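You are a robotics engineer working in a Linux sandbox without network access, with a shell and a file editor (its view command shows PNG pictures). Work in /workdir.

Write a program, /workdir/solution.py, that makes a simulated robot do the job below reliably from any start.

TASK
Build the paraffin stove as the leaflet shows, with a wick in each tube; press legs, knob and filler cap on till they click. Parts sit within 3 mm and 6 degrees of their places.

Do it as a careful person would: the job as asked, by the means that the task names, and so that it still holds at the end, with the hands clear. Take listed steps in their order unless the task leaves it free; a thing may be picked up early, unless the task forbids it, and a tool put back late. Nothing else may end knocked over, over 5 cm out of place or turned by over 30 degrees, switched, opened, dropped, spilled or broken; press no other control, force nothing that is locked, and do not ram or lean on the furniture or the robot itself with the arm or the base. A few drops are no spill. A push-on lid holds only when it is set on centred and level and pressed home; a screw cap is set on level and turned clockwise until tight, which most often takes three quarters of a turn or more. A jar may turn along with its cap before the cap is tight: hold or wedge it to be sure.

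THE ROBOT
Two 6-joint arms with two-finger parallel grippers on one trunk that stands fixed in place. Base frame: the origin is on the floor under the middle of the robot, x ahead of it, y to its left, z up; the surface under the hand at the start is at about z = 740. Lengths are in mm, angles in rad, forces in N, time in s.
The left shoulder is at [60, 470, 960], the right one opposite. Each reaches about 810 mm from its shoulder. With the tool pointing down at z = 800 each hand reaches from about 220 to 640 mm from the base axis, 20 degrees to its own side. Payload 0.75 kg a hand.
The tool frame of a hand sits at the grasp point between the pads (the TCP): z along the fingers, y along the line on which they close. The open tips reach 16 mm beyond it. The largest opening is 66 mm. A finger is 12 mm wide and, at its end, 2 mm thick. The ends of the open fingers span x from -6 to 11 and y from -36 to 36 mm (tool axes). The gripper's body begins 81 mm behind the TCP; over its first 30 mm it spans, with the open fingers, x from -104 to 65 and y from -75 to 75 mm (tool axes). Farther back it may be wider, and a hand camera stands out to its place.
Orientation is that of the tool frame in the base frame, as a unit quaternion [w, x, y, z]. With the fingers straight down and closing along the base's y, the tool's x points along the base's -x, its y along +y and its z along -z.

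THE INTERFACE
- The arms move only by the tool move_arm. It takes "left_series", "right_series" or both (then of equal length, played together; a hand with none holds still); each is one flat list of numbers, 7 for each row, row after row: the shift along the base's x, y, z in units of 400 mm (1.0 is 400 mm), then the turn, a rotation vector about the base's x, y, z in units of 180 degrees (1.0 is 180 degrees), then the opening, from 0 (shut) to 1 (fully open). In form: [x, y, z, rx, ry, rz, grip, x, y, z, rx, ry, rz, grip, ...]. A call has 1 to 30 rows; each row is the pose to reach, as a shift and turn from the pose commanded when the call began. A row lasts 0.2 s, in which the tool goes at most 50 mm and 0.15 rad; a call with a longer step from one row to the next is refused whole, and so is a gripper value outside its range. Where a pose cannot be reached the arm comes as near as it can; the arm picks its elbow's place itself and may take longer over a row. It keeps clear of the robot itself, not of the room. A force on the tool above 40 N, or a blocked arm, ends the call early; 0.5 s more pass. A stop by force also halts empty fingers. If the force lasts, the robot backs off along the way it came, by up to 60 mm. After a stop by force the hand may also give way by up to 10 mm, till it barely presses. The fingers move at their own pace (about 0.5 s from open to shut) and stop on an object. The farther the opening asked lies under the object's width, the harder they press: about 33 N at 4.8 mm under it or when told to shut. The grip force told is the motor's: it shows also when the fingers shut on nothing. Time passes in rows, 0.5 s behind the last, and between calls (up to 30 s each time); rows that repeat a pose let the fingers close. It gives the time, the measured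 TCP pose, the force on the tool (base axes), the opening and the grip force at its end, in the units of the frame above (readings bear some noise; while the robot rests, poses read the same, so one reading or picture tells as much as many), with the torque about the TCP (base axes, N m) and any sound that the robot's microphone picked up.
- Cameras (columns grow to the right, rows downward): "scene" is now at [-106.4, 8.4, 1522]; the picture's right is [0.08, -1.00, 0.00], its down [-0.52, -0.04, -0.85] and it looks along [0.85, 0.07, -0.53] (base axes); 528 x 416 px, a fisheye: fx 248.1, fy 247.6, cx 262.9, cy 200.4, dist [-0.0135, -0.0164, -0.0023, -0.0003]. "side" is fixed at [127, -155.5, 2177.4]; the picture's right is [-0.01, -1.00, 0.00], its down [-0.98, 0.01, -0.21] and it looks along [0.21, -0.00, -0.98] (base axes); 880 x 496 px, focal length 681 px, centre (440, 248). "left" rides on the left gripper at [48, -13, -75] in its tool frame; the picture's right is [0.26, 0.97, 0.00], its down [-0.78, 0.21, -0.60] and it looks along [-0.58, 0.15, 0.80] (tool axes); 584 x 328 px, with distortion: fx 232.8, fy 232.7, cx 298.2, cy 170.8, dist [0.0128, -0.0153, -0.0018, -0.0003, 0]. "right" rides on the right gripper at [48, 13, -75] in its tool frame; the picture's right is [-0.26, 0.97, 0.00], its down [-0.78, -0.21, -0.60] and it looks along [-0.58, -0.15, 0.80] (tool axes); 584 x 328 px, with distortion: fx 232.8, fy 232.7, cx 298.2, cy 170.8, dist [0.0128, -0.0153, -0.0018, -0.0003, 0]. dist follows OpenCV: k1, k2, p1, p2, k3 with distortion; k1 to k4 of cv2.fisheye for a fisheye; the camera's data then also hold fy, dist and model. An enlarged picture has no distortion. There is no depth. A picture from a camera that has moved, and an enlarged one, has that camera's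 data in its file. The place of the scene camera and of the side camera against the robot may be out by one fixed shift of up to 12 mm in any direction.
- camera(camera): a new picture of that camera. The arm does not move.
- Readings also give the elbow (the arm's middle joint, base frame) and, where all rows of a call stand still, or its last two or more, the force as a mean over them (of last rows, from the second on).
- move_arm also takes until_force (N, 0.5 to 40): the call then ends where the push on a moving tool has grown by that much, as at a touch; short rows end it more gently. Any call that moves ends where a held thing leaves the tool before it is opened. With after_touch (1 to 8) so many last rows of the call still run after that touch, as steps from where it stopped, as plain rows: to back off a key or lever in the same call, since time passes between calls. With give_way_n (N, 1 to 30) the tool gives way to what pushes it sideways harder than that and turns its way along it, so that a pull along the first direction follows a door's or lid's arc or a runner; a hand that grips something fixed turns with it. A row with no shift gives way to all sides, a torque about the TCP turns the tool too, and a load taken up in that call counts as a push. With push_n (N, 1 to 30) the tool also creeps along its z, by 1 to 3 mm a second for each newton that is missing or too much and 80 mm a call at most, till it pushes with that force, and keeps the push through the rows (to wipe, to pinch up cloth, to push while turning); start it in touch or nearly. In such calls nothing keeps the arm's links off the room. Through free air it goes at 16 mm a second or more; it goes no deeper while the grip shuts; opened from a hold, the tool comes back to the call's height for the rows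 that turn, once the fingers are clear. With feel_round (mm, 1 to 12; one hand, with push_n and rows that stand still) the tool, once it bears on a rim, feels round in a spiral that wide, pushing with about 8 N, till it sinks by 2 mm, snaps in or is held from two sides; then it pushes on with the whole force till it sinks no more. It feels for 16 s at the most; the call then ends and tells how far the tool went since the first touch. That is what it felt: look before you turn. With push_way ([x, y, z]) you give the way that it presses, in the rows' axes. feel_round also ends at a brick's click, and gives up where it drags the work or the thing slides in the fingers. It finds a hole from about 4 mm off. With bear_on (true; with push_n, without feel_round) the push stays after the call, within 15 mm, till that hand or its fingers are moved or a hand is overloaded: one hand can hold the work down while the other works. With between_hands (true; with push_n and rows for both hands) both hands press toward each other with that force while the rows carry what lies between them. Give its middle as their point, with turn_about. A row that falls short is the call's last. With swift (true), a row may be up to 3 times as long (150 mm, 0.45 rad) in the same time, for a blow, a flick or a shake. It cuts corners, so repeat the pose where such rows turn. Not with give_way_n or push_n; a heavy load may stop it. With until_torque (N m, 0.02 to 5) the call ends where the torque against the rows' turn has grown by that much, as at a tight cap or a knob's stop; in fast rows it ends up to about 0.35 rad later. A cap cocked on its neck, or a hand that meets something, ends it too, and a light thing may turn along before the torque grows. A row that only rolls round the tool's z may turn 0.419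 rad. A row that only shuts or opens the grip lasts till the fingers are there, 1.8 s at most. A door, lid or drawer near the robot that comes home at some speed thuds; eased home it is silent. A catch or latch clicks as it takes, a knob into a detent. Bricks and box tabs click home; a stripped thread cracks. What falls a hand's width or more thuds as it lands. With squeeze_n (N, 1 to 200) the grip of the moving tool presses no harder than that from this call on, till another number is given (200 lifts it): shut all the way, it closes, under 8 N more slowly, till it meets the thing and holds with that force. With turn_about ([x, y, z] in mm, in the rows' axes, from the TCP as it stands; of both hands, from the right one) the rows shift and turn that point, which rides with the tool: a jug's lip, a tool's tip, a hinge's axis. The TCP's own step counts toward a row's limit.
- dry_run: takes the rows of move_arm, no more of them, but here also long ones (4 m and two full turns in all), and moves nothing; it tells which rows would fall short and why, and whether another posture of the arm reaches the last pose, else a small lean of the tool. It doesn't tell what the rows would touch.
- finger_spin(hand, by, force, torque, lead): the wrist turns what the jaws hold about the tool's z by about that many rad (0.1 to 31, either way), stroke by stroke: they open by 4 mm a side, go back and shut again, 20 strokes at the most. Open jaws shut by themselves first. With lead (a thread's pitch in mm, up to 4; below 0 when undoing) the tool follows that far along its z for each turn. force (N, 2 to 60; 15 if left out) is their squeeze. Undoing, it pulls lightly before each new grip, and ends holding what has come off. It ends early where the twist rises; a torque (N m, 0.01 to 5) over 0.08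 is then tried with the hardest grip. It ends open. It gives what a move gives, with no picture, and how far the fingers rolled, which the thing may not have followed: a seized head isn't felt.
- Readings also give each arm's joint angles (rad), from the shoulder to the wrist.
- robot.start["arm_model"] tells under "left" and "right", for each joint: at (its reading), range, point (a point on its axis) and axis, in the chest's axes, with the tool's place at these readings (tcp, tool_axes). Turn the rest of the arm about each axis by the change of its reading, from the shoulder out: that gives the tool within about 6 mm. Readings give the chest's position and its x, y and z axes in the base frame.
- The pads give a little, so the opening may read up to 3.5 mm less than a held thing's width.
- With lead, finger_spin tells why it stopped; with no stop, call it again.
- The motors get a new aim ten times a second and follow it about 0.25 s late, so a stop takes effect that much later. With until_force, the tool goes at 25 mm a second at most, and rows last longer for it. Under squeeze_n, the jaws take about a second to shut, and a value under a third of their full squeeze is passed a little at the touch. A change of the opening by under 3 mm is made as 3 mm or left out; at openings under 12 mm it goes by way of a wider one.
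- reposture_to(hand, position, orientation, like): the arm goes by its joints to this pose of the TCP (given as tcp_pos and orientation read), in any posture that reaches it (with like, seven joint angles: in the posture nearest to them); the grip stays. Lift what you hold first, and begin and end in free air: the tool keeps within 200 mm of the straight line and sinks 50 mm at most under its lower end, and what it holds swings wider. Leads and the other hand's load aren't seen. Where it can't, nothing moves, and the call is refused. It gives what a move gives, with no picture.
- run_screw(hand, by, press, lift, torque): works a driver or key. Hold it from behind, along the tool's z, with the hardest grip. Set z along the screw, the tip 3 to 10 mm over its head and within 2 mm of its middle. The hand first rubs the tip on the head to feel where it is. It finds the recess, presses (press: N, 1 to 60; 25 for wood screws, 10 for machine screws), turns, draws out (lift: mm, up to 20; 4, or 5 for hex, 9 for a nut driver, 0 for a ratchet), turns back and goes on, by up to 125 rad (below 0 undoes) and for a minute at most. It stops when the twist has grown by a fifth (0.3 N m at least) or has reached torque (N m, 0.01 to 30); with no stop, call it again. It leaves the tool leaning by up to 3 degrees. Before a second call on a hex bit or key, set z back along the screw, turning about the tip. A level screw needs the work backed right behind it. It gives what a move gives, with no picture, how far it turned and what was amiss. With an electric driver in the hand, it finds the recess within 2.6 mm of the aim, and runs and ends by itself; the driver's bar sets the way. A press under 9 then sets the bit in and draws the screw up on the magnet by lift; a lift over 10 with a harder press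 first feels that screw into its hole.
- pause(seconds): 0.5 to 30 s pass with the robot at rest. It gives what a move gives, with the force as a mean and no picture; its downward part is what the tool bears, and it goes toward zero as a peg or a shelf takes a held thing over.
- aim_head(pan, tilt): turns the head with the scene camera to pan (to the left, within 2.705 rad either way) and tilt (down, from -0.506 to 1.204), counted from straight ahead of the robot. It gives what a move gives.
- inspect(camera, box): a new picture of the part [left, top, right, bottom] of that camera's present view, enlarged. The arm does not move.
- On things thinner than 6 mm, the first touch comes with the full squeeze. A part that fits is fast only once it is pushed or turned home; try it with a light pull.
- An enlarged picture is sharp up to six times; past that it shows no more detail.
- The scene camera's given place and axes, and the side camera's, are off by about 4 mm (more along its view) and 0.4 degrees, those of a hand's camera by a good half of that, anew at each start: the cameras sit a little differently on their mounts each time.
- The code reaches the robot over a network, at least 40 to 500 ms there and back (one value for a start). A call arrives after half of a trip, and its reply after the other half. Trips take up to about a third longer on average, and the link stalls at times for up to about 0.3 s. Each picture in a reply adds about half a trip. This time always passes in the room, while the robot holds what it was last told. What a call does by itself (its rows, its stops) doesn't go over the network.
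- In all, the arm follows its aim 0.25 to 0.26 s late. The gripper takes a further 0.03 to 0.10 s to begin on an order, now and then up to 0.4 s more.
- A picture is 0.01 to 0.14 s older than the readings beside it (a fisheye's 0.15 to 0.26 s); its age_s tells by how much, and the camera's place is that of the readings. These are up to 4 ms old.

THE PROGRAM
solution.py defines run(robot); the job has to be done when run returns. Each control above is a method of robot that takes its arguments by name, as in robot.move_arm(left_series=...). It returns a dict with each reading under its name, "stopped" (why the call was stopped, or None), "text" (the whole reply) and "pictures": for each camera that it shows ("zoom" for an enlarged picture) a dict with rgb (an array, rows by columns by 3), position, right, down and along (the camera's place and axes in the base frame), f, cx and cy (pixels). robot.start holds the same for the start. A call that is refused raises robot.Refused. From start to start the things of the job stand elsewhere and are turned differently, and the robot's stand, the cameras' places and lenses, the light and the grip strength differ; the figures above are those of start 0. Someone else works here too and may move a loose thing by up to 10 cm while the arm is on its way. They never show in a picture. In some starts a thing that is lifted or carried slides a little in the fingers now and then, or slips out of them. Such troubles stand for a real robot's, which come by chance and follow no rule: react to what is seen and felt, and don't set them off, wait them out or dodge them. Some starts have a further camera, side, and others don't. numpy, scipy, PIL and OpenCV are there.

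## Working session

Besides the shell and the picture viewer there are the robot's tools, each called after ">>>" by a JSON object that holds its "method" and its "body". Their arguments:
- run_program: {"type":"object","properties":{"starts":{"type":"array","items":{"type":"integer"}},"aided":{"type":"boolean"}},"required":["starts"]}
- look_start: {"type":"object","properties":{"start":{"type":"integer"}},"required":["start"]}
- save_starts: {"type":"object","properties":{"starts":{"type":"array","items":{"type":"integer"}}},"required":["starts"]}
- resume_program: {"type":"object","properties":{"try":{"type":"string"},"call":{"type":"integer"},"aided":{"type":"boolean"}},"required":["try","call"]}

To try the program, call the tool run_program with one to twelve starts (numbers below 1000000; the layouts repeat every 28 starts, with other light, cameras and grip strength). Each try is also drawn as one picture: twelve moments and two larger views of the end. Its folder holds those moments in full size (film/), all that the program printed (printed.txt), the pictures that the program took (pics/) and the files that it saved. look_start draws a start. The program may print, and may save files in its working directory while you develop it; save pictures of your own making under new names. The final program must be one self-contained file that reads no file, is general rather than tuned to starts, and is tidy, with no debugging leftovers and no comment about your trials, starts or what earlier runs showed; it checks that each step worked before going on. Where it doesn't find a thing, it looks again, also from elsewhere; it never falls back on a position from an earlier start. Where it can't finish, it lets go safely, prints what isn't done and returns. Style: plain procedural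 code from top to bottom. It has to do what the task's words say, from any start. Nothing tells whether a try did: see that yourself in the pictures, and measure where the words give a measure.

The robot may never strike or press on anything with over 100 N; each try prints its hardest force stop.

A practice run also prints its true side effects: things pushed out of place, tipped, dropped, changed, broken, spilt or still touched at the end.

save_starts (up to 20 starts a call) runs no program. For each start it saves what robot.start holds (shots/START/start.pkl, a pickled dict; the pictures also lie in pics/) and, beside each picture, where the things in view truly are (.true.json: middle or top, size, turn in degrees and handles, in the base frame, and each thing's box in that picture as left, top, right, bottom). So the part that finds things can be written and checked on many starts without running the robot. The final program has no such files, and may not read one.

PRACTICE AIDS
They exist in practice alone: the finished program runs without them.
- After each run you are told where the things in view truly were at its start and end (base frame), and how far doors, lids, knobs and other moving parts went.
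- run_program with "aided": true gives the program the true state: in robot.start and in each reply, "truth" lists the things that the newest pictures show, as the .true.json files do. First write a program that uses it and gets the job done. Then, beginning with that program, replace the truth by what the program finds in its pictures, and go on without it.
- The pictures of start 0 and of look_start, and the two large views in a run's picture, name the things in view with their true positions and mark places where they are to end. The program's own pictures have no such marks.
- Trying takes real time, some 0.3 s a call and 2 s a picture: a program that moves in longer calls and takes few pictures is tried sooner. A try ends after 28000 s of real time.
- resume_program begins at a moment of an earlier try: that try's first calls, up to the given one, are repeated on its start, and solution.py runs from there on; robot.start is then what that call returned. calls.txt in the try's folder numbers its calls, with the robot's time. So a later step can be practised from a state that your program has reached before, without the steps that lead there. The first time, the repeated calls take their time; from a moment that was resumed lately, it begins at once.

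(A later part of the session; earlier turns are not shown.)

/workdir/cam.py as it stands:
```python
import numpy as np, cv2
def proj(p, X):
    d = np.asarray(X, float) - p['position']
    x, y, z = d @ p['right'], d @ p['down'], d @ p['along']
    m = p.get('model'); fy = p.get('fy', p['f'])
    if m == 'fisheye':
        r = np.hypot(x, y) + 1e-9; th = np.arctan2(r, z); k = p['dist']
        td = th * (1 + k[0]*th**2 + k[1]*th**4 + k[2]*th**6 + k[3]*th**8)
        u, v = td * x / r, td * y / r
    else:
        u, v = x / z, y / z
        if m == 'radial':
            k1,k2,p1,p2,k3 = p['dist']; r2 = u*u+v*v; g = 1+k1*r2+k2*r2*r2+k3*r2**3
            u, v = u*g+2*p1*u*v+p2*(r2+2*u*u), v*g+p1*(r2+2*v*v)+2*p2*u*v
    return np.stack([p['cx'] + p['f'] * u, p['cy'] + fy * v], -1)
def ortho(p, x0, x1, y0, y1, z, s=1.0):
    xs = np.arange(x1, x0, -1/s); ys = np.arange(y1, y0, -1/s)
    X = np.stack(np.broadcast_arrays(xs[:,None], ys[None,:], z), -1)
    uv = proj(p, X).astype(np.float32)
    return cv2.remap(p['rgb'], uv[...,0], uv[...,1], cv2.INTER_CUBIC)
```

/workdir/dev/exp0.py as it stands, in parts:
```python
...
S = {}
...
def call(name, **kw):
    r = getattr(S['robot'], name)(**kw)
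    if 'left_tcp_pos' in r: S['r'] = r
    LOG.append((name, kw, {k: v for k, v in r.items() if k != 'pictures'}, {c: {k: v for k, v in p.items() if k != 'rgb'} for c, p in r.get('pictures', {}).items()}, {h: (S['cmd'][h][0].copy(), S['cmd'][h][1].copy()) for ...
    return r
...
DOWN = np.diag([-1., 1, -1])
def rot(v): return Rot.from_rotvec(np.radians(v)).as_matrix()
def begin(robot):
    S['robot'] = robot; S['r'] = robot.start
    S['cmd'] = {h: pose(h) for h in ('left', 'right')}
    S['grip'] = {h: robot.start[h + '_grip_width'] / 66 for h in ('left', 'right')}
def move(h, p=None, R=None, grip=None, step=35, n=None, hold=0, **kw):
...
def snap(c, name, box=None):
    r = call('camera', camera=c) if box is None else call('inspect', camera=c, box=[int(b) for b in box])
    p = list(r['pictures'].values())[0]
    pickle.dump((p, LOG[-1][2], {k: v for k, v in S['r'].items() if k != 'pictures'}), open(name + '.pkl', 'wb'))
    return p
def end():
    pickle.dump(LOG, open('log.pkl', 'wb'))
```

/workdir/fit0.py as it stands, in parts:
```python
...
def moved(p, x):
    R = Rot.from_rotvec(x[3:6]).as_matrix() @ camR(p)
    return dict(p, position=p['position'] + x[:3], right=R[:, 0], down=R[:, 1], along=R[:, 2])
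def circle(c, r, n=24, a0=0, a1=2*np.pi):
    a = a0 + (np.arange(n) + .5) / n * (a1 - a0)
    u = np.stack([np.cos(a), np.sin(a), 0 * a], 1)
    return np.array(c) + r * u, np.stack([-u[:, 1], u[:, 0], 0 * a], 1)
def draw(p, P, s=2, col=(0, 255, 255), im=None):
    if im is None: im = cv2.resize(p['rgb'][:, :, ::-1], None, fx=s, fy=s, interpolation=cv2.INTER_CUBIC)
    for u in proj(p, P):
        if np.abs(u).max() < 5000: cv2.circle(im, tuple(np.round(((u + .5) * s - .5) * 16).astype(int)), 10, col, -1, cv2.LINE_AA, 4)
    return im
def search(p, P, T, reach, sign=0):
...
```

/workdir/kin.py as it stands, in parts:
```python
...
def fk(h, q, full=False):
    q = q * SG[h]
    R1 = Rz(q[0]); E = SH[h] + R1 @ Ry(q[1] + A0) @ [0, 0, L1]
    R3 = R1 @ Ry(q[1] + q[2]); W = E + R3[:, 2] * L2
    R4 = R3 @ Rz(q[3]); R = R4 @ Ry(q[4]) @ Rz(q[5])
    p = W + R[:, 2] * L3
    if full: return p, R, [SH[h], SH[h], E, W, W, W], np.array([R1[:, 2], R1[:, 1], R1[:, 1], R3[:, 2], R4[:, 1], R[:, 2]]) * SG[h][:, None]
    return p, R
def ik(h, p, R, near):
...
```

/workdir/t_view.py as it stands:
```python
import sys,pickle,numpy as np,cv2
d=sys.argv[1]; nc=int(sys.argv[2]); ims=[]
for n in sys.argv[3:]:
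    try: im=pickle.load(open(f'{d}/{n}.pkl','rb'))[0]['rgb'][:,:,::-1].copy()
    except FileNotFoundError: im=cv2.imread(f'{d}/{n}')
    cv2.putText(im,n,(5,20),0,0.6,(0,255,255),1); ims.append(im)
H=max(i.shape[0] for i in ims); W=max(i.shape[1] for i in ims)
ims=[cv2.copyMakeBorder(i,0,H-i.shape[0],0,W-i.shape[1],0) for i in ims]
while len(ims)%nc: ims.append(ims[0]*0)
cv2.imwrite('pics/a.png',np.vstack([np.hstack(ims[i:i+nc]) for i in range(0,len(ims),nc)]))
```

View /workdir/pics/a.png

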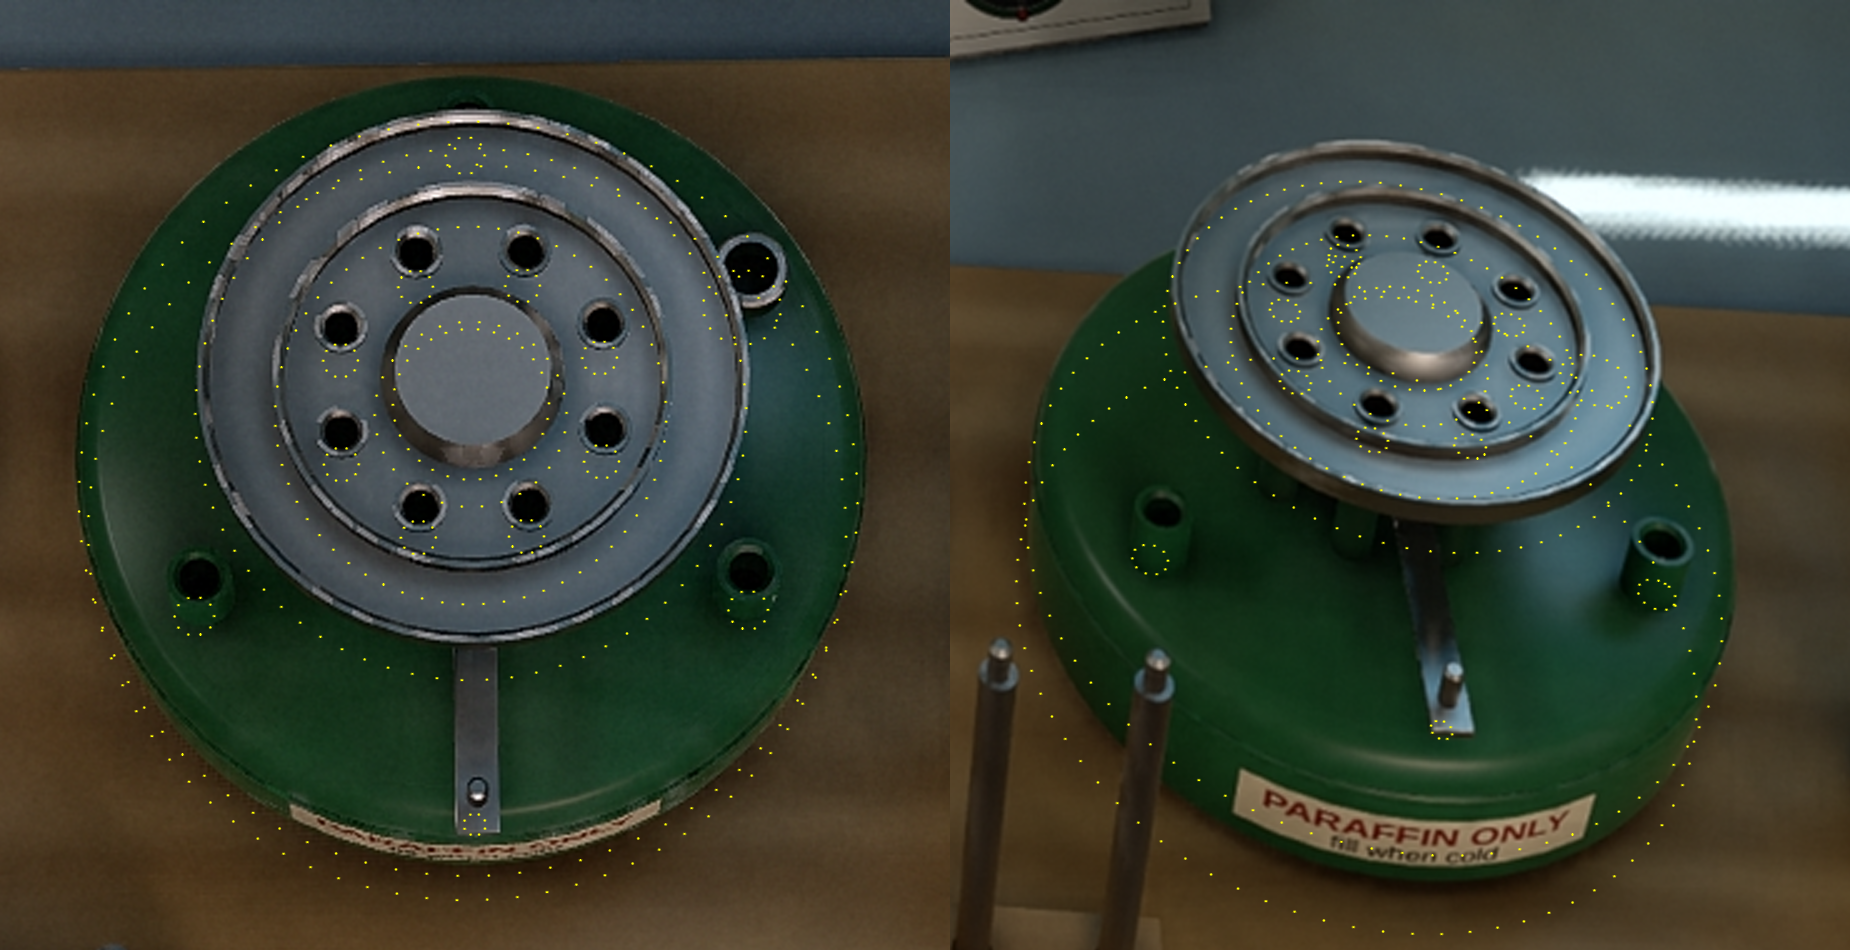

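```bash
cd /workdir; cat > dev/exp1.py <<'EOF'
LO = np.array([-3.05, -1.8, 0.04, -3.05, -1.83, -3.05]); HI = np.array([3.05, 1.22, 3.1, 3.05, 2.19, 3.05])
def repo(h, q):
    p, R = fk(h, q); o = Rot.from_matrix(R).as_quat()
    r = call('reposture_to', hand=h, position=p.tolist(), orientation=[o[3], o[0], o[1], o[2]], like=[q[0], q[1], 0, q[2], q[3], q[4], q[5]])
    S['cmd'][h] = (p, R)
    if r['stopped']: print(r['stopped'])
def toolR(az, tilt, flip=0): return rot([0, 0, az]) @ rot([0, -tilt, 0]) @ DOWN @ rot([0, 0, flip])
def lookq(h, c, t, up=12):
    s = 1 if h == 'right' else -1
    d = np.array(t, float) - c
    R = toolR(np.degrees(np.arctan2(d[1], d[0])) + 8 * s, np.degrees(np.arctan2(np.hypot(d[0], d[1]), -d[2])) - up)
    p = c - R @ np.array([48, 13 * s, -75.])
    q = ik(h, p, R, np.array([0, 0, 1.5, 0, 0.5, 0]))
    box = np.array([[x, y, z] for x in (-104, 65) for y in (-75, 75) for z in (-81, -120)] + [[0, 0, 16]]) @ R.T + p
    print(h, p, q, 'miss', np.linalg.norm(fk(h, q)[0] - p).round(1), 'low', box[:, 2].min().round())
    return q
def pj(p, X):
    d = np.array(X, float) - p['position']; return np.array([p['cx'], p['cy']]) + p['f'] * np.array([d @ p['right'], d @ p['down']]) / (d @ p['along'])
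EOF
(cat kin.py dev/exp0.py dev/exp1.py; cat <<'EOF'
def views(O):
    return [('right', 'neck', O + [-110, -210, 950], O + [0, -20, 850], [O + [45, -78, 825], O + [-45, -77, 830], O + [0, 0, 880], O + [-107, 0, 840], O + [-30, -60, 880]]),
     ('right', 'pin', O + [-290, -110, 890], O + [-60, 0, 850], [O + [-107, 0, 840], O + [0, 0, 880], O + [-45, -77, 830], O + [-162, 95, 920], O + [-162, 95, 780], O + [-200, 0, 760]]),
     ('right', 'tray', O + [-100, -90, 1010], O + [0, 0, 880], [O + [0, 0, 880], O + [-40, -40, 880], O + [40, 40, 880], O + [45, -78, 825]]),
     ('right', 'slv', O + [-290, -290, 890], O + [-80, -190, 790], [O + [-173, -199, 766], O + [-70, -175, 835], O + [-70, -175, 760]]),
     ('left', 'rear', O + [10, 230, 950], O + [20, 0, 850], [O + [89, 0, 830], O + [-45, 77, 830], O + [0, 0, 880], O + [-107, 0, 840]]),
     ('left', 'wick', O + [-270, 420, 890], O + [-140, 280, 800], [O + [-165, 335, 830], O + [-165, 335, 785], O + [-120, 227, 800], O + [-165, 175, 920]]),
     ('left', 'pot', O + [-70, 430, 920], O + [25, 255, 770], [O + [25, 255, 770], O + [-20, 332, 770], O + [60, 320, 780], O + [-45, 255, 780]])]
def run(robot):
    begin(robot)
    O = np.array([t for t in robot.start['truth'] if t['name'] == 'stove tank'][0]['centre']); O[2] = 0; O[0] += 3
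    park = {'left': ik('left', np.array([300., 480, 1100]), toolR(0, 20), np.zeros(6)), 'right': ik('right', np.array([300., -560, 1100]), toolR(0, 20), np.zeros(6))}
    for h in park: repo(h, park[h])
    for h, name, c, t, zs in views(O):
        repo(h, lookq(h, c + [0, 0, 130], t + [0, 0, 130])); q = lookq(h, c, t); repo(h, q)
        p = snap(h, name)
        for i, z in enumerate(zs):
            u = pj(p, z); u = np.clip(u, [73, 41], [584 - 73, 328 - 41])
            snap(h, f'{name}{i}', [u[0] - 73, u[1] - 41, u[0] + 73, u[1] + 41])
        repo(h, lookq(h, c + [0, 0, 130], t + [0, 0, 130])); repo(h, park[h])
    G = np.array([400., -100, 1100])
    repo('left', lookq('left', G + [-50, 330, 30], G + [-50, 0, 30], 15))
    for i, (az, tilt, fl) in enumerate([(0, 45, 0), (45, 45, 45), (30, 0, 120)]):
        repo('right', ik('right', G - [0, 0, 50 if i == 2 else 0], toolR(az, tilt, fl), np.array([0, 0, 1.5, 0, 0.5, 0])))
        snap('left', f'g{i}', [150, 0, 442, 164])
        move('right', grip=0.12, hold=4); snap('left', f'gc{i}', [150, 0, 442, 164]); snap('right', f'own{i}'); move('right', grip=1, hold=3)
    end()
EOF
) > solution.py; python3 - <<'EOF'
exec(open('/workdir/solution.py').read())
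for h,n,c,t,z in views(np.array([483.,-20,0])): lookq(h,c,t); lookq(h,c+[0,0,130],t+[0,0,130])
EOF
```

```text
right [ 418.43 -152.55  943.99] [ 0.51  0.16  2.08  1.41  0.53 -1.82] miss 0.0 low 934.0
right [ 418.43 -152.55 1073.99] [ 0.51 -0.03  1.83  0.86  0.72 -1.15] miss 0.0 low 1064.0
right [272.85 -92.63 908.06] [ 1.36  0.23  2.38  1.03 -0.87 -0.49] miss 0.0 low 876.0
right [ 272.85  -92.63 1038.06] [ 1.36 -0.12  2.24 -1.63  0.72  1.99] miss 0.0 low 1006.0
right [445.5  -55.77 974.64] [ 0.81  0.37  1.46  0.05  0.72 -0.09] miss 0.0 low 961.0
right [ 445.5   -55.77 1104.64] [ 0.81  0.35  1.06  0.04  1.14 -0.07] miss 0.0 low 1091.0
right [ 274.37 -271.8   885.89] [ 0.94 -0.22  2.87  0.62 -0.52 -0.34] miss 0.0 low 877.0
right [ 274.37 -271.8  1015.89] [ 0.94 -0.71  2.61 -0.76  0.43  0.92] miss 0.0 low 1007.0
left [497.4  120.23 945.56] [ 0.39  0.58  1.39  1.05  1.11 -1.75] miss 0.0 low 936.0
left [ 497.4   120.23 1075.56] [ 0.39  0.47  1.12  0.94  1.31 -1.42] miss 0.0 low 1066.0
left [274.42 334.62 882.85] [ 0.04 -0.27  2.9  -1.38 -0.7   0.65] miss 0.0 low 873.0
left [ 274.42  334.62 1012.85] [ 0.04 -0.76  2.62  0.96  0.89 -1.41] miss 0.0 low 1003.0
left [455.09 334.53 894.9 ] [ 0.04  0.21  2.07  0.98  0.82 -1.86] miss 0.0 low 883.0
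left [ 455.09  334.53 1024.9 ] [ 0.04  0.    1.85  0.75  1.1  -1.46] miss 0.0 low 1013.0
```

```bash
cd /workdir; python3 - <<'EOF'
s=open('solution.py').read()
s=s.replace("repo(h, lookq(h, c + [0, 0, 130], t + [0, 0, 130])); q = lookq(h, c, t); repo(h, q)","q = lookq(h, c, t); pp, RR = fk(h, q); qh = ik(h, pp + [0, 0, 130], RR, q); qh[3:] = q[3:]; repo(h, qh); repo(h, q)")
s=s.replace("repo(h, lookq(h, c + [0, 0, 130], t + [0, 0, 130])); repo(h, park[h])","repo(h, qh); repo(h, park[h])")
s=s.replace("    print(h, p, q, 'miss'","    0 and print(h, p, q, 'miss'")
open('solution.py','w').write(s)
EOF
```

```text
(no output)
```

>>> {"method": "run_program", "body": {"starts": [11], "aided": true}}

```text
start 11: the program ran to its end; ended at 102 s after 86 calls; force stops 0; side effects: none; picture: runs/009_start11/film.png
truly, at the start (base frame, mm): stove tank middle [480.0, -20.0, 819.0], turned -90.0 degrees; glass fibre wick middle [318.0, 315.0, 793.0], turned -90.0 degrees; glass fibre wick middle [318.0, 279.0, 793.0], turned -90.0 degrees; glass fibre wick middle [318.0, 243.0, 793.0], turned -90.0 degrees; glass fibre wick middle [318.0, 207.0, 793.0], turned -90.0 degrees; glass fibre wick middle [363.0, 315.0, 793.0], turned -90.0 degrees; glass fibre wick middle [363.0, 279.0, 793.0], turned -90.0 degrees; glass fibre wick middle [363.0, 243.0, 793.0], turned -90.0 degrees; glass fibre wick middle [363.0, 207.0, 793.0], turned -90.0 degrees; inner sleeve middle [413.0, -195.0, 794.0], turned -90.0 degrees; outer sleeve middle [323.0, -374.0, 797.0], turned -140.0 degrees; wind shield middle [582.0, -323.0, 798.0], turned -105.0 degrees; flame spreader middle [310.0, -219.0, 766.0], turned -168.0 degrees; pot stand middle [508.0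, 235.0, 775.0], turned -90.0 degrees; stove leg middle [318.0, 155.0, 840.0], turned -90.0 degrees; stove leg middle [318.0, 115.0, 840.0], turned -90.0 degrees
truly, at the end (base frame, mm): stove tank middle [480.0, -20.0, 819.0], turned -90.0 degrees; glass fibre wick middle [318.0, 315.0, 793.0], turned -90.0 degrees; glass fibre wick middle [318.0, 279.0, 793.0], turned -90.0 degrees; glass fibre wick middle [318.0, 243.0, 793.0], turned -90.0 degrees; glass fibre wick middle [318.0, 207.0, 793.0], turned -90.0 degrees; glass fibre wick middle [363.0, 279.0, 793.0], turned -90.0 degrees; glass fibre wick middle [363.0, 243.0, 793.0], turned -90.0 degrees; glass fibre wick middle [363.0, 207.0, 793.0], turned -90.0 degrees; inner sleeve middle [413.0, -195.0, 794.0], turned -90.0 degrees; outer sleeve middle [323.0, -374.0, 797.0], turned -140.0 degrees; wind shield middle [582.0, -323.0, 798.0], turned -105.0 degrees; flame spreader middle [310.0, -219.0, 766.0], turned -168.0 degrees; pot stand middle [508.0, 235.0, 775.0], turned -90.0 degrees; stove leg middle [318.0, 155.0, 840.0], turned -90.0 degrees; stove leg middle [318.0, 115.0, 840.0], turned -90.0 degrees; stove leg middle [318.0, 75.0, 840.0], turned -90.0 degrees
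```

```bash
cd /workdir; python3 t_view.py runs/009_start11 3 neck neck0 neck1 neck2 neck3 neck4 pin pin0 pin1 pin3 pin4 pin5; cp pics/a.png pics/b.png; python3 t_view.py runs/009_start11 3 slv0 slv1 slv2 wick wick0 wick1 pot pot1 pot2 rear rear0 rear2
```

```text
(no output)
```

View /workdir/pics/b.png

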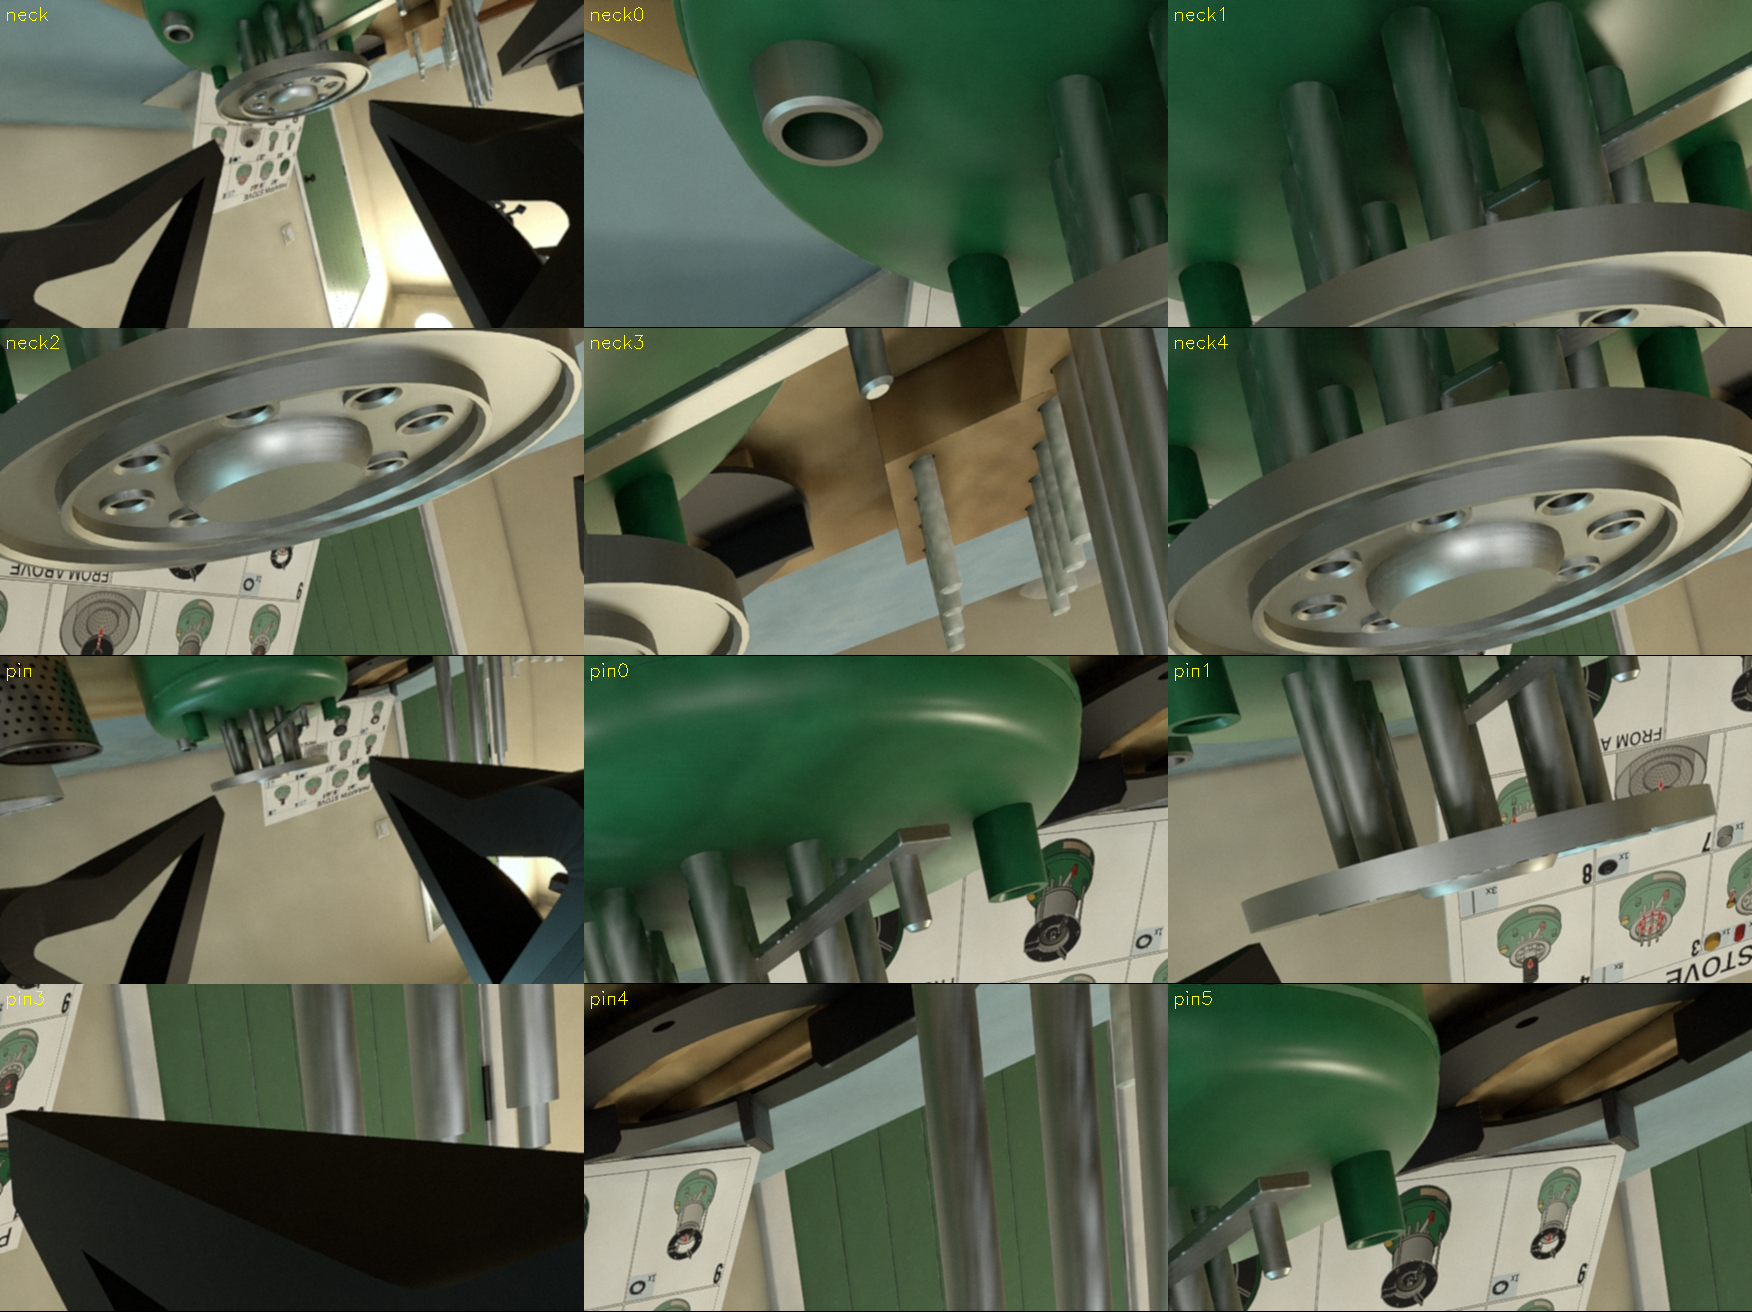

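View /workdir/pics/a.png

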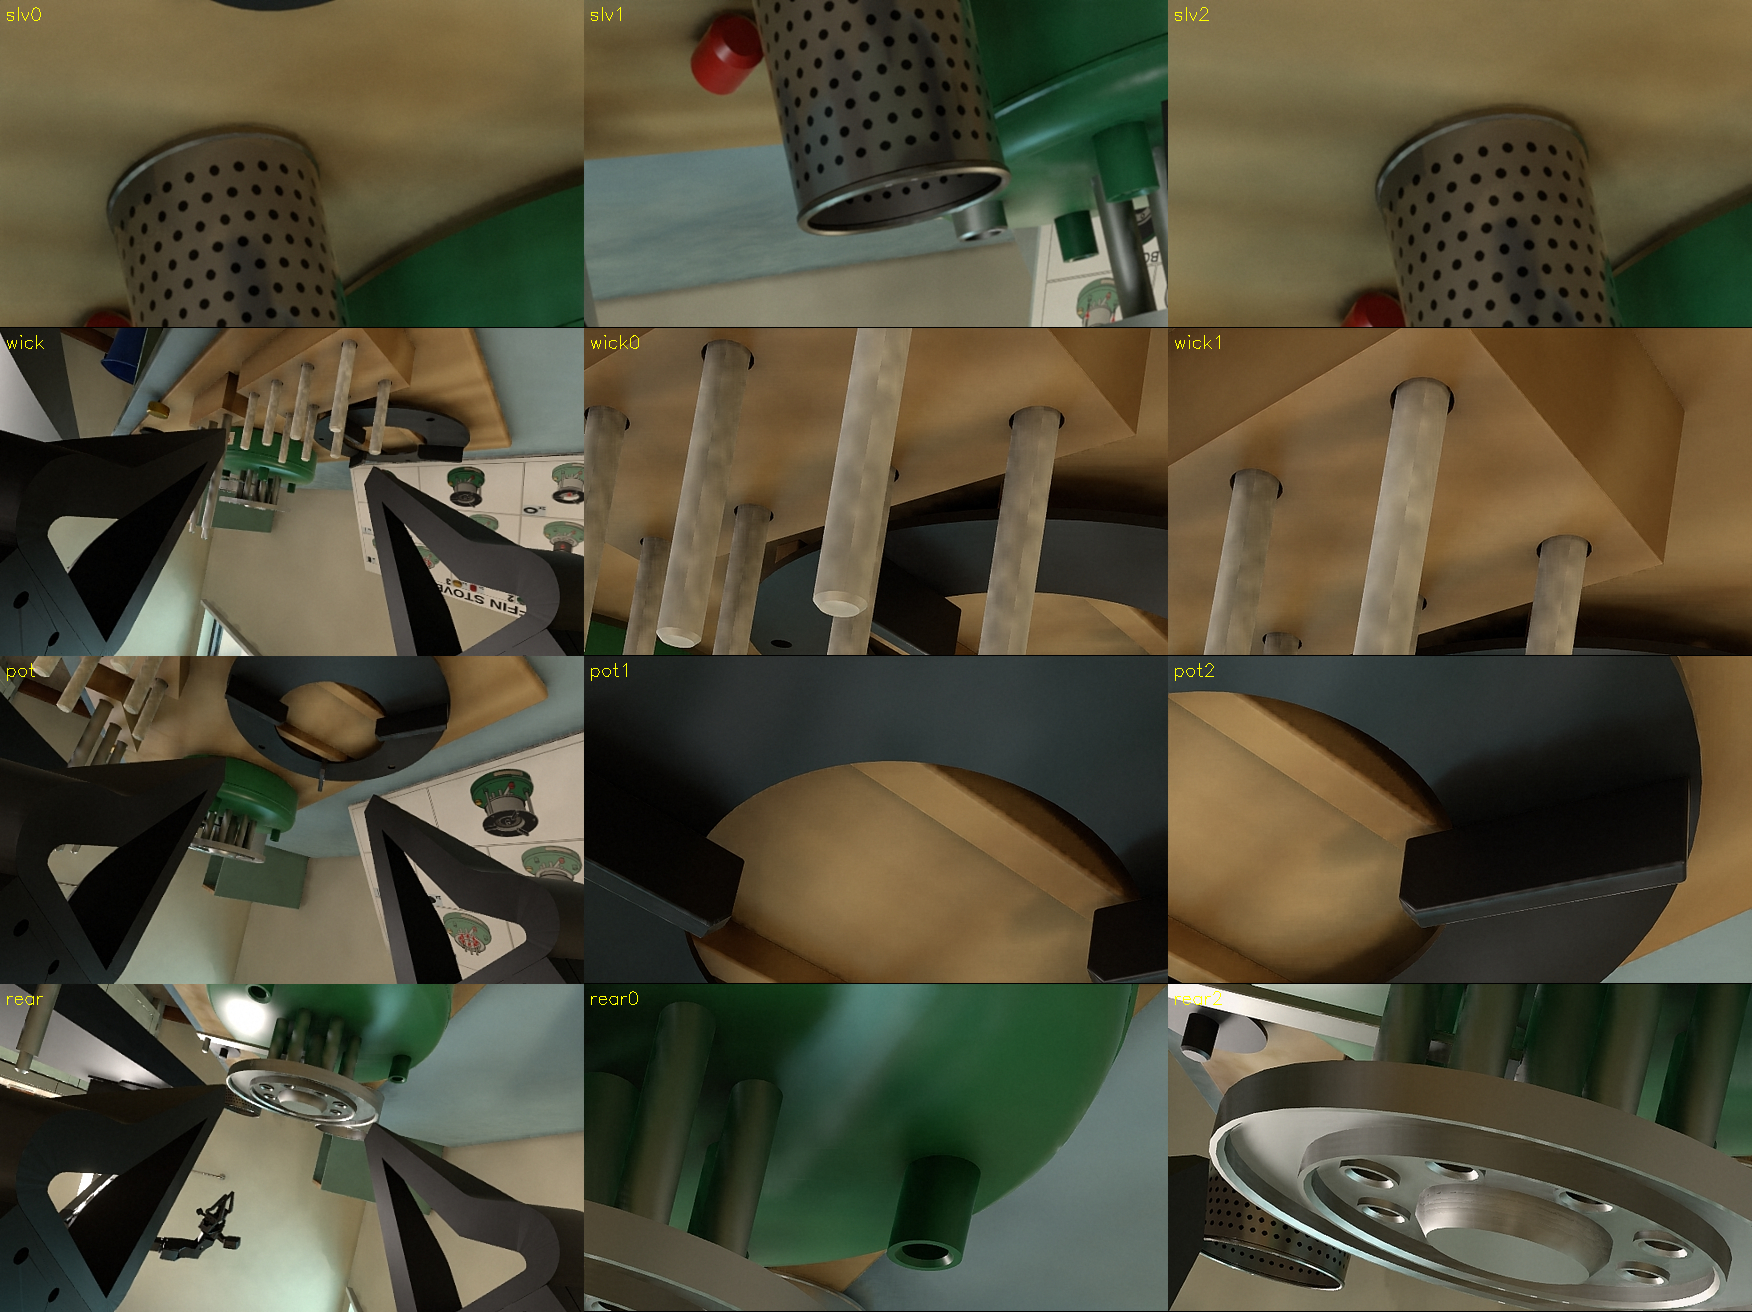

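```bash
cd /workdir; cat > ba.py <<'EOF'
from fit0 import *
import sys,glob
np.set_printoptions(precision=2,suppress=True,linewidth=200)
G0=dict(boss_r=21,boss_z=135,hole_R=38,hole_r=4.6,hole_z=124,mouth_r=6.5,mouth_z=125,mid_r=53.5,mid_z=131,mid_ir=52.5,out_r=75,out_z=131,out_ir=74,bot_z=121,floor_z=123,
        sock_R=89,sock_r=8.5,sock_z=80,bore_r=5.6,bore_z=78.5,neck_x=45,neck_y=-78,neck_r=8,neck_z=76,necko_r=11,necko_z=74,pin_x=-107,pin_z=101,pin_r=3,tank_r=112,pin_z0=86)
def hidden(P,c,walls,discs):
    D=c-P; h=np.zeros(len(P),bool); L=np.linalg.norm(D,axis=1)
    for (x,y,r,z0,z1) in walls:
        o=P[:,:2]-[x,y]; a=(D[:,:2]**2).sum(1); b=(o*D[:,:2]).sum(1); q=b*b-a*((o*o).sum(1)-r*r)
        for s in (-1,1):
            t=(-b+s*np.sqrt(np.maximum(q,0)))/a; z=P[:,2]+t*D[:,2]
            h|=(q>0)&(t*L>1.0)&(t<1)&(z>z0)&(z<z1)
    for (x,y,z,r0,r1) in discs:
        t=(z-P[:,2])/D[:,2]; rr=np.linalg.norm(P[:,:2]+t[:,None]*D[:,:2]-[x,y],axis=1)
        h|=(t*L>1.0)&(t<1)&(rr>r0)&(rr<r1)
    return h
def sil(c,x,y,r,z0,z1,n=8):
    d=c[:2]-[x,y]; a=np.arctan2(d[1],d[0]); b=np.arccos(r/np.linalg.norm(d))
    P=[[x+r*np.cos(a+s*b),y+r*np.sin(a+s*b),z] for s in (1,-1) for z in np.linspace(z0,z1,n)]
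    return np.array(P),np.tile([0,0,1.],(2*n,1))
def model(g,c):
    F=[];az=np.arctan2(c[1],c[0])
    def add(n,PT,sign=0): F.append((n,PT[0],PT[1],sign))
    add('boss',circle([0,0,g['boss_z']],g['boss_r'],40))
    add('out_near',circle([0,0,g['out_z']],g['out_r'],40,az-1.3,az+1.3)); add('out_far',circle([0,0,g['out_z']],g['out_r'],50,az+1.5,az+2*np.pi-1.5))
    add('bot',circle([0,0,g['bot_z']],g['out_r'],30,az-1.0,az+1.0))
    add('mid',circle([0,0,g['mid_z']],g['mid_r'],30,az-1.2,az+1.2))
    add('floor',circle([0,0,g['floor_z']],g['mid_r'],20,az-1.0,az+1.0))
    for k in range(8):
        a=np.radians(22.5+45*k); x,y=g['hole_R']*np.cos(a),g['hole_R']*np.sin(a)
        add('hole',circle([x,y,g['hole_z']],g['hole_r'],14)); add('mouth',circle([x,y,g['mouth_z']],g['mouth_r'],5,az-1,az+1))
    for a in (0,120,240):
        a=np.radians(a); x,y=g['sock_R']*np.cos(a),g['sock_R']*np.sin(a)
        add('bore',circle([x,y,g['bore_z']],g['bore_r'],12)); add('sock',circle([x,y,g['sock_z']],g['sock_r'],14)); add('socks',sil(c,x,y,g['sock_r'],64,76,5))
    add('neck',circle([g['neck_x'],g['neck_y'],g['neck_z']],g['neck_r'],16)); add('necko',circle([g['neck_x'],g['neck_y'],g['necko_z']],g['necko_r'],16)); add('necks',sil(c,g['neck_x'],g['neck_y'],g['necko_r'],62,70,4))
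    add('pin',circle([g['pin_x'],0,g['pin_z']],g['pin_r']-1,8)); add('pins',sil(c,g['pin_x'],0,g['pin_r'],90,98,5)); add('pin0',circle([g['pin_x'],0,g['pin_z0']],g['pin_r'],5,az-1,az+1))
    add('tank',sil(c,0,0,g['tank_r'],10,30,6))
    return np.vstack([f[1] for f in F]),np.vstack([f[2] for f in F]),np.concatenate([[f[0]]*len(f[1]) for f in F])
def vis(g,P,c):
    W=[(0,0,g['out_r']-.3,g['bot_z']+.3,g['out_z']-.3),(0,0,g['mid_r']-.3,123,g['mid_z']-.3),(0,0,25,123,129),(0,0,20.5,123,134.7),(0,0,111,0,45)]
    for k in range(8):
        a=np.radians(22.5+45*k); W.append((38*np.cos(a),38*np.sin(a),6.2,50,g['mouth_z']-.2))
    return ~hidden(P,c,W,[(0,0,121.5,0,74.5),(0,0,55,0,100)])
def fingers(p,full):
    return cv2.dilate(MASK[full],np.ones((5,5)))
def local(p,O,yaw=0):
    R=Rot.from_rotvec([0,0,-yaw]).as_matrix()
    return dict(p,position=R@(p['position']-O),right=R@p['right'],down=R@p['down'],along=R@p['along'])
def free(full,P):
    u=np.round(proj(full,P)).astype(int); u=np.clip(u,0,[583,327])
    if 'mask' not in full:
        m=(cv2.GaussianBlur(full['rgb'],(0,0),1).max(2)<48).astype(np.uint8); m[:90]=0
        m=cv2.morphologyEx(m,cv2.MORPH_OPEN,np.ones((7,7))); n,l,st,_=cv2.connectedComponentsWithStats(m)
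        full['mask']=cv2.dilate(np.isin(l,[i for i in range(1,n) if st[i,4]>1500]).astype(np.uint8),np.ones((9,9)))
    return full['mask'][u[:,1],u[:,0]]==0
def coarse(p,g):
    gr=cv2.GaussianBlur(np.sqrt(p['rgb'].astype(np.float32)+4).mean(2),(0,0),1.0)
    gx,gy=cv2.Sobel(gr,-1,1,0)/8,cv2.Sobel(gr,-1,0,1)/8; m=np.hypot(gx,gy)+.25; gx/=m; gy/=m
    P,T,N=model(g,p['position']); k=vis(g,P,p['position'])&np.isin(N,['boss','out_near','out_far','bot','hole','neck','bore','socks','pins','tank']); P,T=P[k],T[k]
    best=(-1,)
    ray=np.array([0,0,125])-p['position']; ray/=np.linalg.norm(ray)
    def sc(x):
        q=moved(p,x); u=proj(q,P); t=proj(q,P+.1*T)-u; t/=np.linalg.norm(t,axis=1)[:,None]; u=u.astype(np.float32)[None]
        return np.abs(cv2.remap(gx,u[...,0],u[...,1],1)[0]*t[:,1]-cv2.remap(gy,u[...,0],u[...,1],1)[0]*t[:,0]).mean()
    C=[]
    e1=np.cross(ray,[0,0,1]); e1/=np.linalg.norm(e1); e2=np.cross(ray,e1)
    for a in np.radians(np.arange(-7,7.1,.4)):
        for b in np.radians(np.arange(-6,6.1,.4)):
            x=np.r_[0,0,0,a*e1+b*e2]; C.append((sc(x),x))
    C.sort(key=lambda c:-c[0]); rng=np.random.default_rng(0); out=[]
    D=np.array([0,0,125])-p['position']
    for s,x in C[:6]:
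        for it in range(500):
            k=rng.choice([1,.3]); dp=rng.normal(0,4*k,3); y=x+np.r_[dp,np.cross(dp,D)/(D@D)+rng.normal(0,.003*k,3)+ray*rng.normal(0,.015*k)]; t=sc(y)
            if t>s: s,x=t,y
        out.append((s,x))
    return max(out,key=lambda c:c[0])
def match(V,g,reach):
    full=moved(V['pics'][0],V['x']); full['mask']=V.get('mask') if 'mask' in V else None
    if full['mask'] is None: del full['mask']
    P,T,N=model(g,full['position']); ok=vis(g,P,full['position'])&free(full,P); V['mask']=full['mask']; V['m']=[]
    for p in V['pics']:
        q=moved(p,V['x']); z=q['f']/full['f']
        u,n,s=search(q,P,T,max(1.5,reach*z)); p['g']=q['g']
        w=np.clip(s/.6,0,1)*ok; k=np.nonzero(w>.2)[0]; V['m'].append((k,u[k],n[k],w[k]))
def resid(V,g,x):
    P=model(g,V['pics'][0]['position']+x[:3])[0]
    return np.concatenate([((proj(moved(p,x),P[k])-u)*n).sum(1)*w for p,(k,u,n,w) in zip(V['pics'],V['m'])])
def refine(V,g,reaches=(3,2,1.5,1)):
    for r in reaches:
        match(V,g,r); V['x']=least_squares(lambda x:resid(V,g,x),V['x'],loss='cauchy',f_scale=.5,x_scale=[1,1,1,.005,.005,.005]).x
def loadV(d,name,O,zooms=True):
    fs=[f'{d}/{name}.pkl']+(sorted(glob.glob(f'{d}/{name}[0-9z].pkl')) if zooms else [])
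    L=[pickle.load(open(f,'rb')) for f in fs]
    return dict(name=name,pics=[local(l[0],O) for l in L],read=L[0][2],raw=L[0][0])
if __name__=='__main__':
    O=np.array([483,-20,752.]); g=dict(G0)
    Vs=[loadV('runs/009_start11',n,O) for n in ('neck','tray','rear','pin')]+[loadV('runs/008_start11',f'{h}{i}',O,False) for h in ('left','right') for i in range(22)]
    for V in Vs:
        s,V['x']=coarse(V['pics'][0],g); refine(V,g); r=resid(V,g,V['x'])
        print(V['name'],round(s,2),V['x'][:3],np.degrees(V['x'][3:]),len(r),np.median(np.abs(r)).round(2))
    pickle.dump(Vs,open('Vs.pkl','wb'))
EOF
time python3 ba.py
```

```text
neck 0.48 [ 4.72 -3.15  0.3 ] [2.12 0.05 1.76] 1020 0.6
tray 0.49 [ 1.72 -3.81 -2.11] [-0.72  0.91  0.8 ] 742 0.89
rear 0.59 [ 5.58  9.2  -2.54] [ 2.39  2.25 -4.69] 716 0.76
pin 0.57 [ 3.5  -6.15 -6.94] [-0.52  0.95  0.86] 609 0.53
left0 0.6 [-1.04  1.95  1.25] [ 4.7   0.18 -0.06] 342 0.47
left1 0.53 [-4.16  2.11  1.55] [4.07 0.59 0.78] 319 0.51
left2 0.57 [ 1.46 -3.68  2.52] [ 5.01 -0.32  1.26] 342 0.43
left3 0.56 [-10.31   3.26  -2.06] [ 2.18  1.62 -0.97] 345 0.46
left4 0.46 [-1.4   0.77 -3.28] [ 3.74 -1.67  1.04] 291 0.51
left5 0.63 [-3.55  2.87 -3.13] [ 3.85  0.2  -0.84] 378 0.58
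left6 0.66 [-4.04  3.24 -4.14] [ 3.8  -0.23 -0.25] 373 0.5
left7 0.61 [ 0.38  3.55 -2.17] [ 3.19  1.5  -2.97] 404 0.55
left8 0.53 [-2.55 -2.63 -2.81] [ 3.75 -1.74  2.21] 329 0.44
left9 0.53 [-6.08  2.39  1.8 ] [4.34 0.67 0.03] 330 0.44
left10 0.55 [-3.27  0.46 -4.03] [ 1.5  -2.36  2.16] 378 0.5
left11 0.47 [0.56 8.12 0.6 ] [ 1.06 -2.7   0.06] 324 0.49
left12 0.55 [-3.64  5.5  -8.06] [ 1.94  0.05 -2.03] 333 0.45
left13 0.48 [-0.52  3.05 -2.31] [ 4.17 -1.43 -0.31] 313 0.49
left14 0.64 [-3.66  3.2  -2.65] [ 3.96 -0.42  0.1 ] 370 0.49
left15 0.66 [-2.04  2.93 -1.57] [3.94 0.76 1.22] 398 0.42
left16 0.65 [ 3.   -2.01  2.23] [ 3.34 -1.73  0.8 ] 387 0.53
left17 0.68 [ 7.36 -2.4   4.57] [ 3.7  -0.61  1.01] 407 0.48
left18 0.7 [ 5.81 -6.36  3.26] [ 4.66 -0.54  1.05] 415 0.42
left19 nan [ -3.57 -11.08  -0.29] [10.15  3.7   3.83] 169 0.34
left20 0.68 [ 0.16 -0.39  4.02] [ 3.15 -2.66  0.75] 430 0.42
left21 0.65 [0.37 0.41 4.98] [ 2.53 -3.33 -0.22] 413 0.47
right0 0.49 [ 3.37 -4.98 -2.34] [-0.52  1.11  0.07] 310 0.6
right1 0.6 [ 2.11 -2.18  2.01] [-0.55  1.54  1.31] 363 0.51
right2 0.55 [ 5.38 -0.08  2.9 ] [-1.39  1.69 -2.34] 349 0.51
right3 0.64 [ 3.28 -4.82 -0.66] [-0.55  1.79  0.32] 400 0.5
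right4 0.52 [ 9.4  -4.12  0.23] [0.8  1.31 3.07] 345 0.59
right5 0.51 [ 3.01 -3.63  0.42] [-1.32  1.34  0.38] 332 0.53
right6 0.56 [ 1.35 -2.75  0.58] [-0.83  1.62  0.13] 355 0.53
right7 0.61 [11.62  3.55 15.25] [-2.46  3.34  2.4 ] 362 0.49
right8 0.53 [0.58 0.29 2.92] [-1.42  1.38  0.65] 315 0.37
right9 0.57 [ 4.   -3.84  2.43] [-1.19  2.05  0.24] 352 0.49
right10 0.53 [  7.87 -10.09  -0.89] [-1.5   0.79  0.51] 385 0.56
right11 0.57 [ 6.77 -0.61  4.2 ] [-1.44  2.82  0.23] 334 0.4
right12 nan [ 2.28  0.46 -0.53] [2.11 8.93 3.28] 206 0.41
right13 0.61 [ 3.25 -2.69  2.96] [-1.29  2.06 -0.12] 377 0.5
right14 0.54 [-2.71  0.59  3.42] [-1.09  1.08  0.51] 328 0.49
right15 0.61 [ 2.17 -5.11 -1.39] [0.01 1.57 1.3 ] 353 0.47
right16 0.6 [-1.73  1.82  5.22] [-0.09 -0.07  0.43] 385 0.46
right17 0.61 [-3.29  1.17  5.79] [-0.23 -0.42  0.54] 371 0.49
right18 0.61 [6.63 4.56 6.87] [-1.3   1.69  1.68] 361 0.42
right19 0.61 [1.05 0.86 4.21] [0.16 0.21 0.94] 393 0.43/workdir/ba.py:18: RuntimeWarning: invalid value encountered in arccos
  d=c[:2]-[x,y]; a=np.arctan2(d[1],d[0]); b=np.arccos(r/np.linalg.norm(d))
/workdir/ba.py:50: RuntimeWarning: invalid value encountered in cast
  u=np.round(proj(full,P)).astype(int); u=np.clip(u,0,[583,327])
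Traceback (most recent call last):
  File "/workdir/ba.py", line 100, in <module>
    s,V['x']=coarse(V['pics'][0],g); refine(V,g); r=resid(V,g,V['x'])
                                     ~~~~~~^^^^^
  File "/workdir/ba.py", line 91, in refine
    match(V,g,r); V['x']=least_squares(lambda x:resid(V,g,x),V['x'],loss='cauchy',f_scale=.5,x_scale=[1,1,1,.005,.005,.005]).x
                         ~~~~~~~~~~~~~^^^^^^^^^^^^^^^^^^^^^^^^^^^^^^^^^^^^^^^^^^^^^^^^^^^^^^^^^^^^^^^^^^^^^^^^^^^^^^^^^^^^^^
ValueError: array must not contain infs or NaNs

real	0m45.294s
user	0m43.926s
sys	0m0.396s
```

```bash
cd /workdir; sed -i 's/b=np.arccos(r\/np.linalg.norm(d))/b=np.arccos(min(1,r\/np.linalg.norm(d)))/' ba.py; python3 ba.py >/dev/null; cat > ba2.py <<'EOF'
from ba import *
def joint(Vs,g,keys,iters=2):
    for it in range(iters):
        H=np.zeros((len(keys),)*2); b=np.zeros(len(keys)); back=[]
        for V in Vs:
            r=resid(V,g,V['x']); w=1/(1+(r/.5)**2)
            A=np.array([(resid(V,g,V['x']+1e-4*e)-r)/1e-4 for e in np.eye(6)]).T
            B=np.array([(resid(V,dict(g,**{k:g[k]+1e-3}),V['x'])-r)/1e-3 for k in keys]).T
            AA=np.linalg.inv(A.T@(A*w[:,None])+np.diag([.01]*3+[100]*3)); AB=A.T@(B*w[:,None]); Ar=A.T@(w*r)
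            H+=B.T@(B*w[:,None])-AB.T@AA@AB; b+=B.T@(w*r)-AB.T@AA@Ar; back.append((AA,AB,Ar))
        d=-np.linalg.solve(H+np.eye(len(keys))*1,b)
        for k,x in zip(keys,d): g[k]+=x
        for V,(AA,AB,Ar) in zip(Vs,back): V['x']=V['x']-AA@(Ar+AB@d)
def overlay(V,g,i,s=1.5):
    q=moved(V['pics'][i],V['x']); P,T,N=model(g,q['position'])
    return draw(q,P[vis(g,P,q['position'])],s)[::-1,::-1]
if __name__=='__main__':
    Vs=pickle.load(open('Vs.pkl','rb')); g=dict(G0)
    keys=[k for k in g if k not in ('boss_z','hole_R','mid_ir','out_ir')]
    for reach in (2.5,2,1.5,1.2,1,.8):
        for V in Vs: match(V,g,reach)
        joint(Vs,g,keys)
    print({k:round(float(v),2) for k,v in g.items()})
    print([(V['name'],float(np.median(np.abs(resid(V,g,V['x']))).round(2))) for V in Vs])
    pickle.dump((Vs,g),open('Vs2.pkl','wb'))
    cv2.imwrite('pics/a.png',np.vstack([np.hstack([overlay(Vs[a],g,b) for a,b in row]) for row in [[(0,1),(0,3)],[(1,1),(2,3)],[(3,1),(2,1)]]]))
EOF
time python3 ba2.py
```

```text
{'boss_r': 20.76, 'boss_z': 135.0, 'hole_R': 38.0, 'hole_r': 4.09, 'hole_z': 125.89, 'mouth_r': 7.72, 'mouth_z': 126.39, 'mid_r': 53.54, 'mid_z': 131.66, 'mid_ir': 52.5, 'out_r': 73.8, 'out_z': 131.38, 'out_ir': 74.0, 'bot_z': 122.44, 'floor_z': 125.69, 'sock_R': 87.3, 'sock_r': 8.69, 'sock_z': 81.48, 'bore_r': 5.2, 'bore_z': 81.34, 'neck_x': 43.68, 'neck_y': -77.14, 'neck_r': 7.89, 'neck_z': 77.23, 'necko_r': 10.85, 'necko_z': 74.85, 'pin_x': -106.2, 'pin_z': 101.13, 'pin_r': 2.88, 'tank_r': 110.61, 'pin_z0': 87.18}
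[('neck', 0.53), ('tray', 0.73), ('rear', 0.58), ('pin', 0.48), ('left0', 0.25), ('left1', 0.28), ('left2', 0.25), ('left3', 0.35), ('left4', 0.25), ('left5', 0.24), ('left6', 0.23), ('left7', 0.3), ('left8', 0.18), ('left9', 0.3), ('left10', 0.35), ('left11', 0.4), ('left12', 0.39), ('left13', 0.28), ('left14', 0.22), ('left15', 0.2), ('left16', 0.27), ('left17', 0.22), ('left18', 0.19), ('left19', 0.28), ('left20', 0.2), ('left21', 0.23), ('right0', 0.26), ('right1', 0.35), ('right2', 0.32), ('right3', 0.39), ('right4', 0.35), ('right5', 0.32), ('right6', 0.29), ('right7', 0.47), ('right8', 0.3), ('right9', 0.35), ('right10', 0.37), ('right11', 0.34), ('right12', 0.26), ('right13', 0.38), ('right14', 0.41), ('right15', 0.38), ('right16', 0.33), ('right17', 0.38), ('right18', 0.42), ('right19', 0.3), ('right20', 0.35), ('right21', 0.38)]
real	0m21.338s
user	0m20.754s
sys	0m0.459s
```

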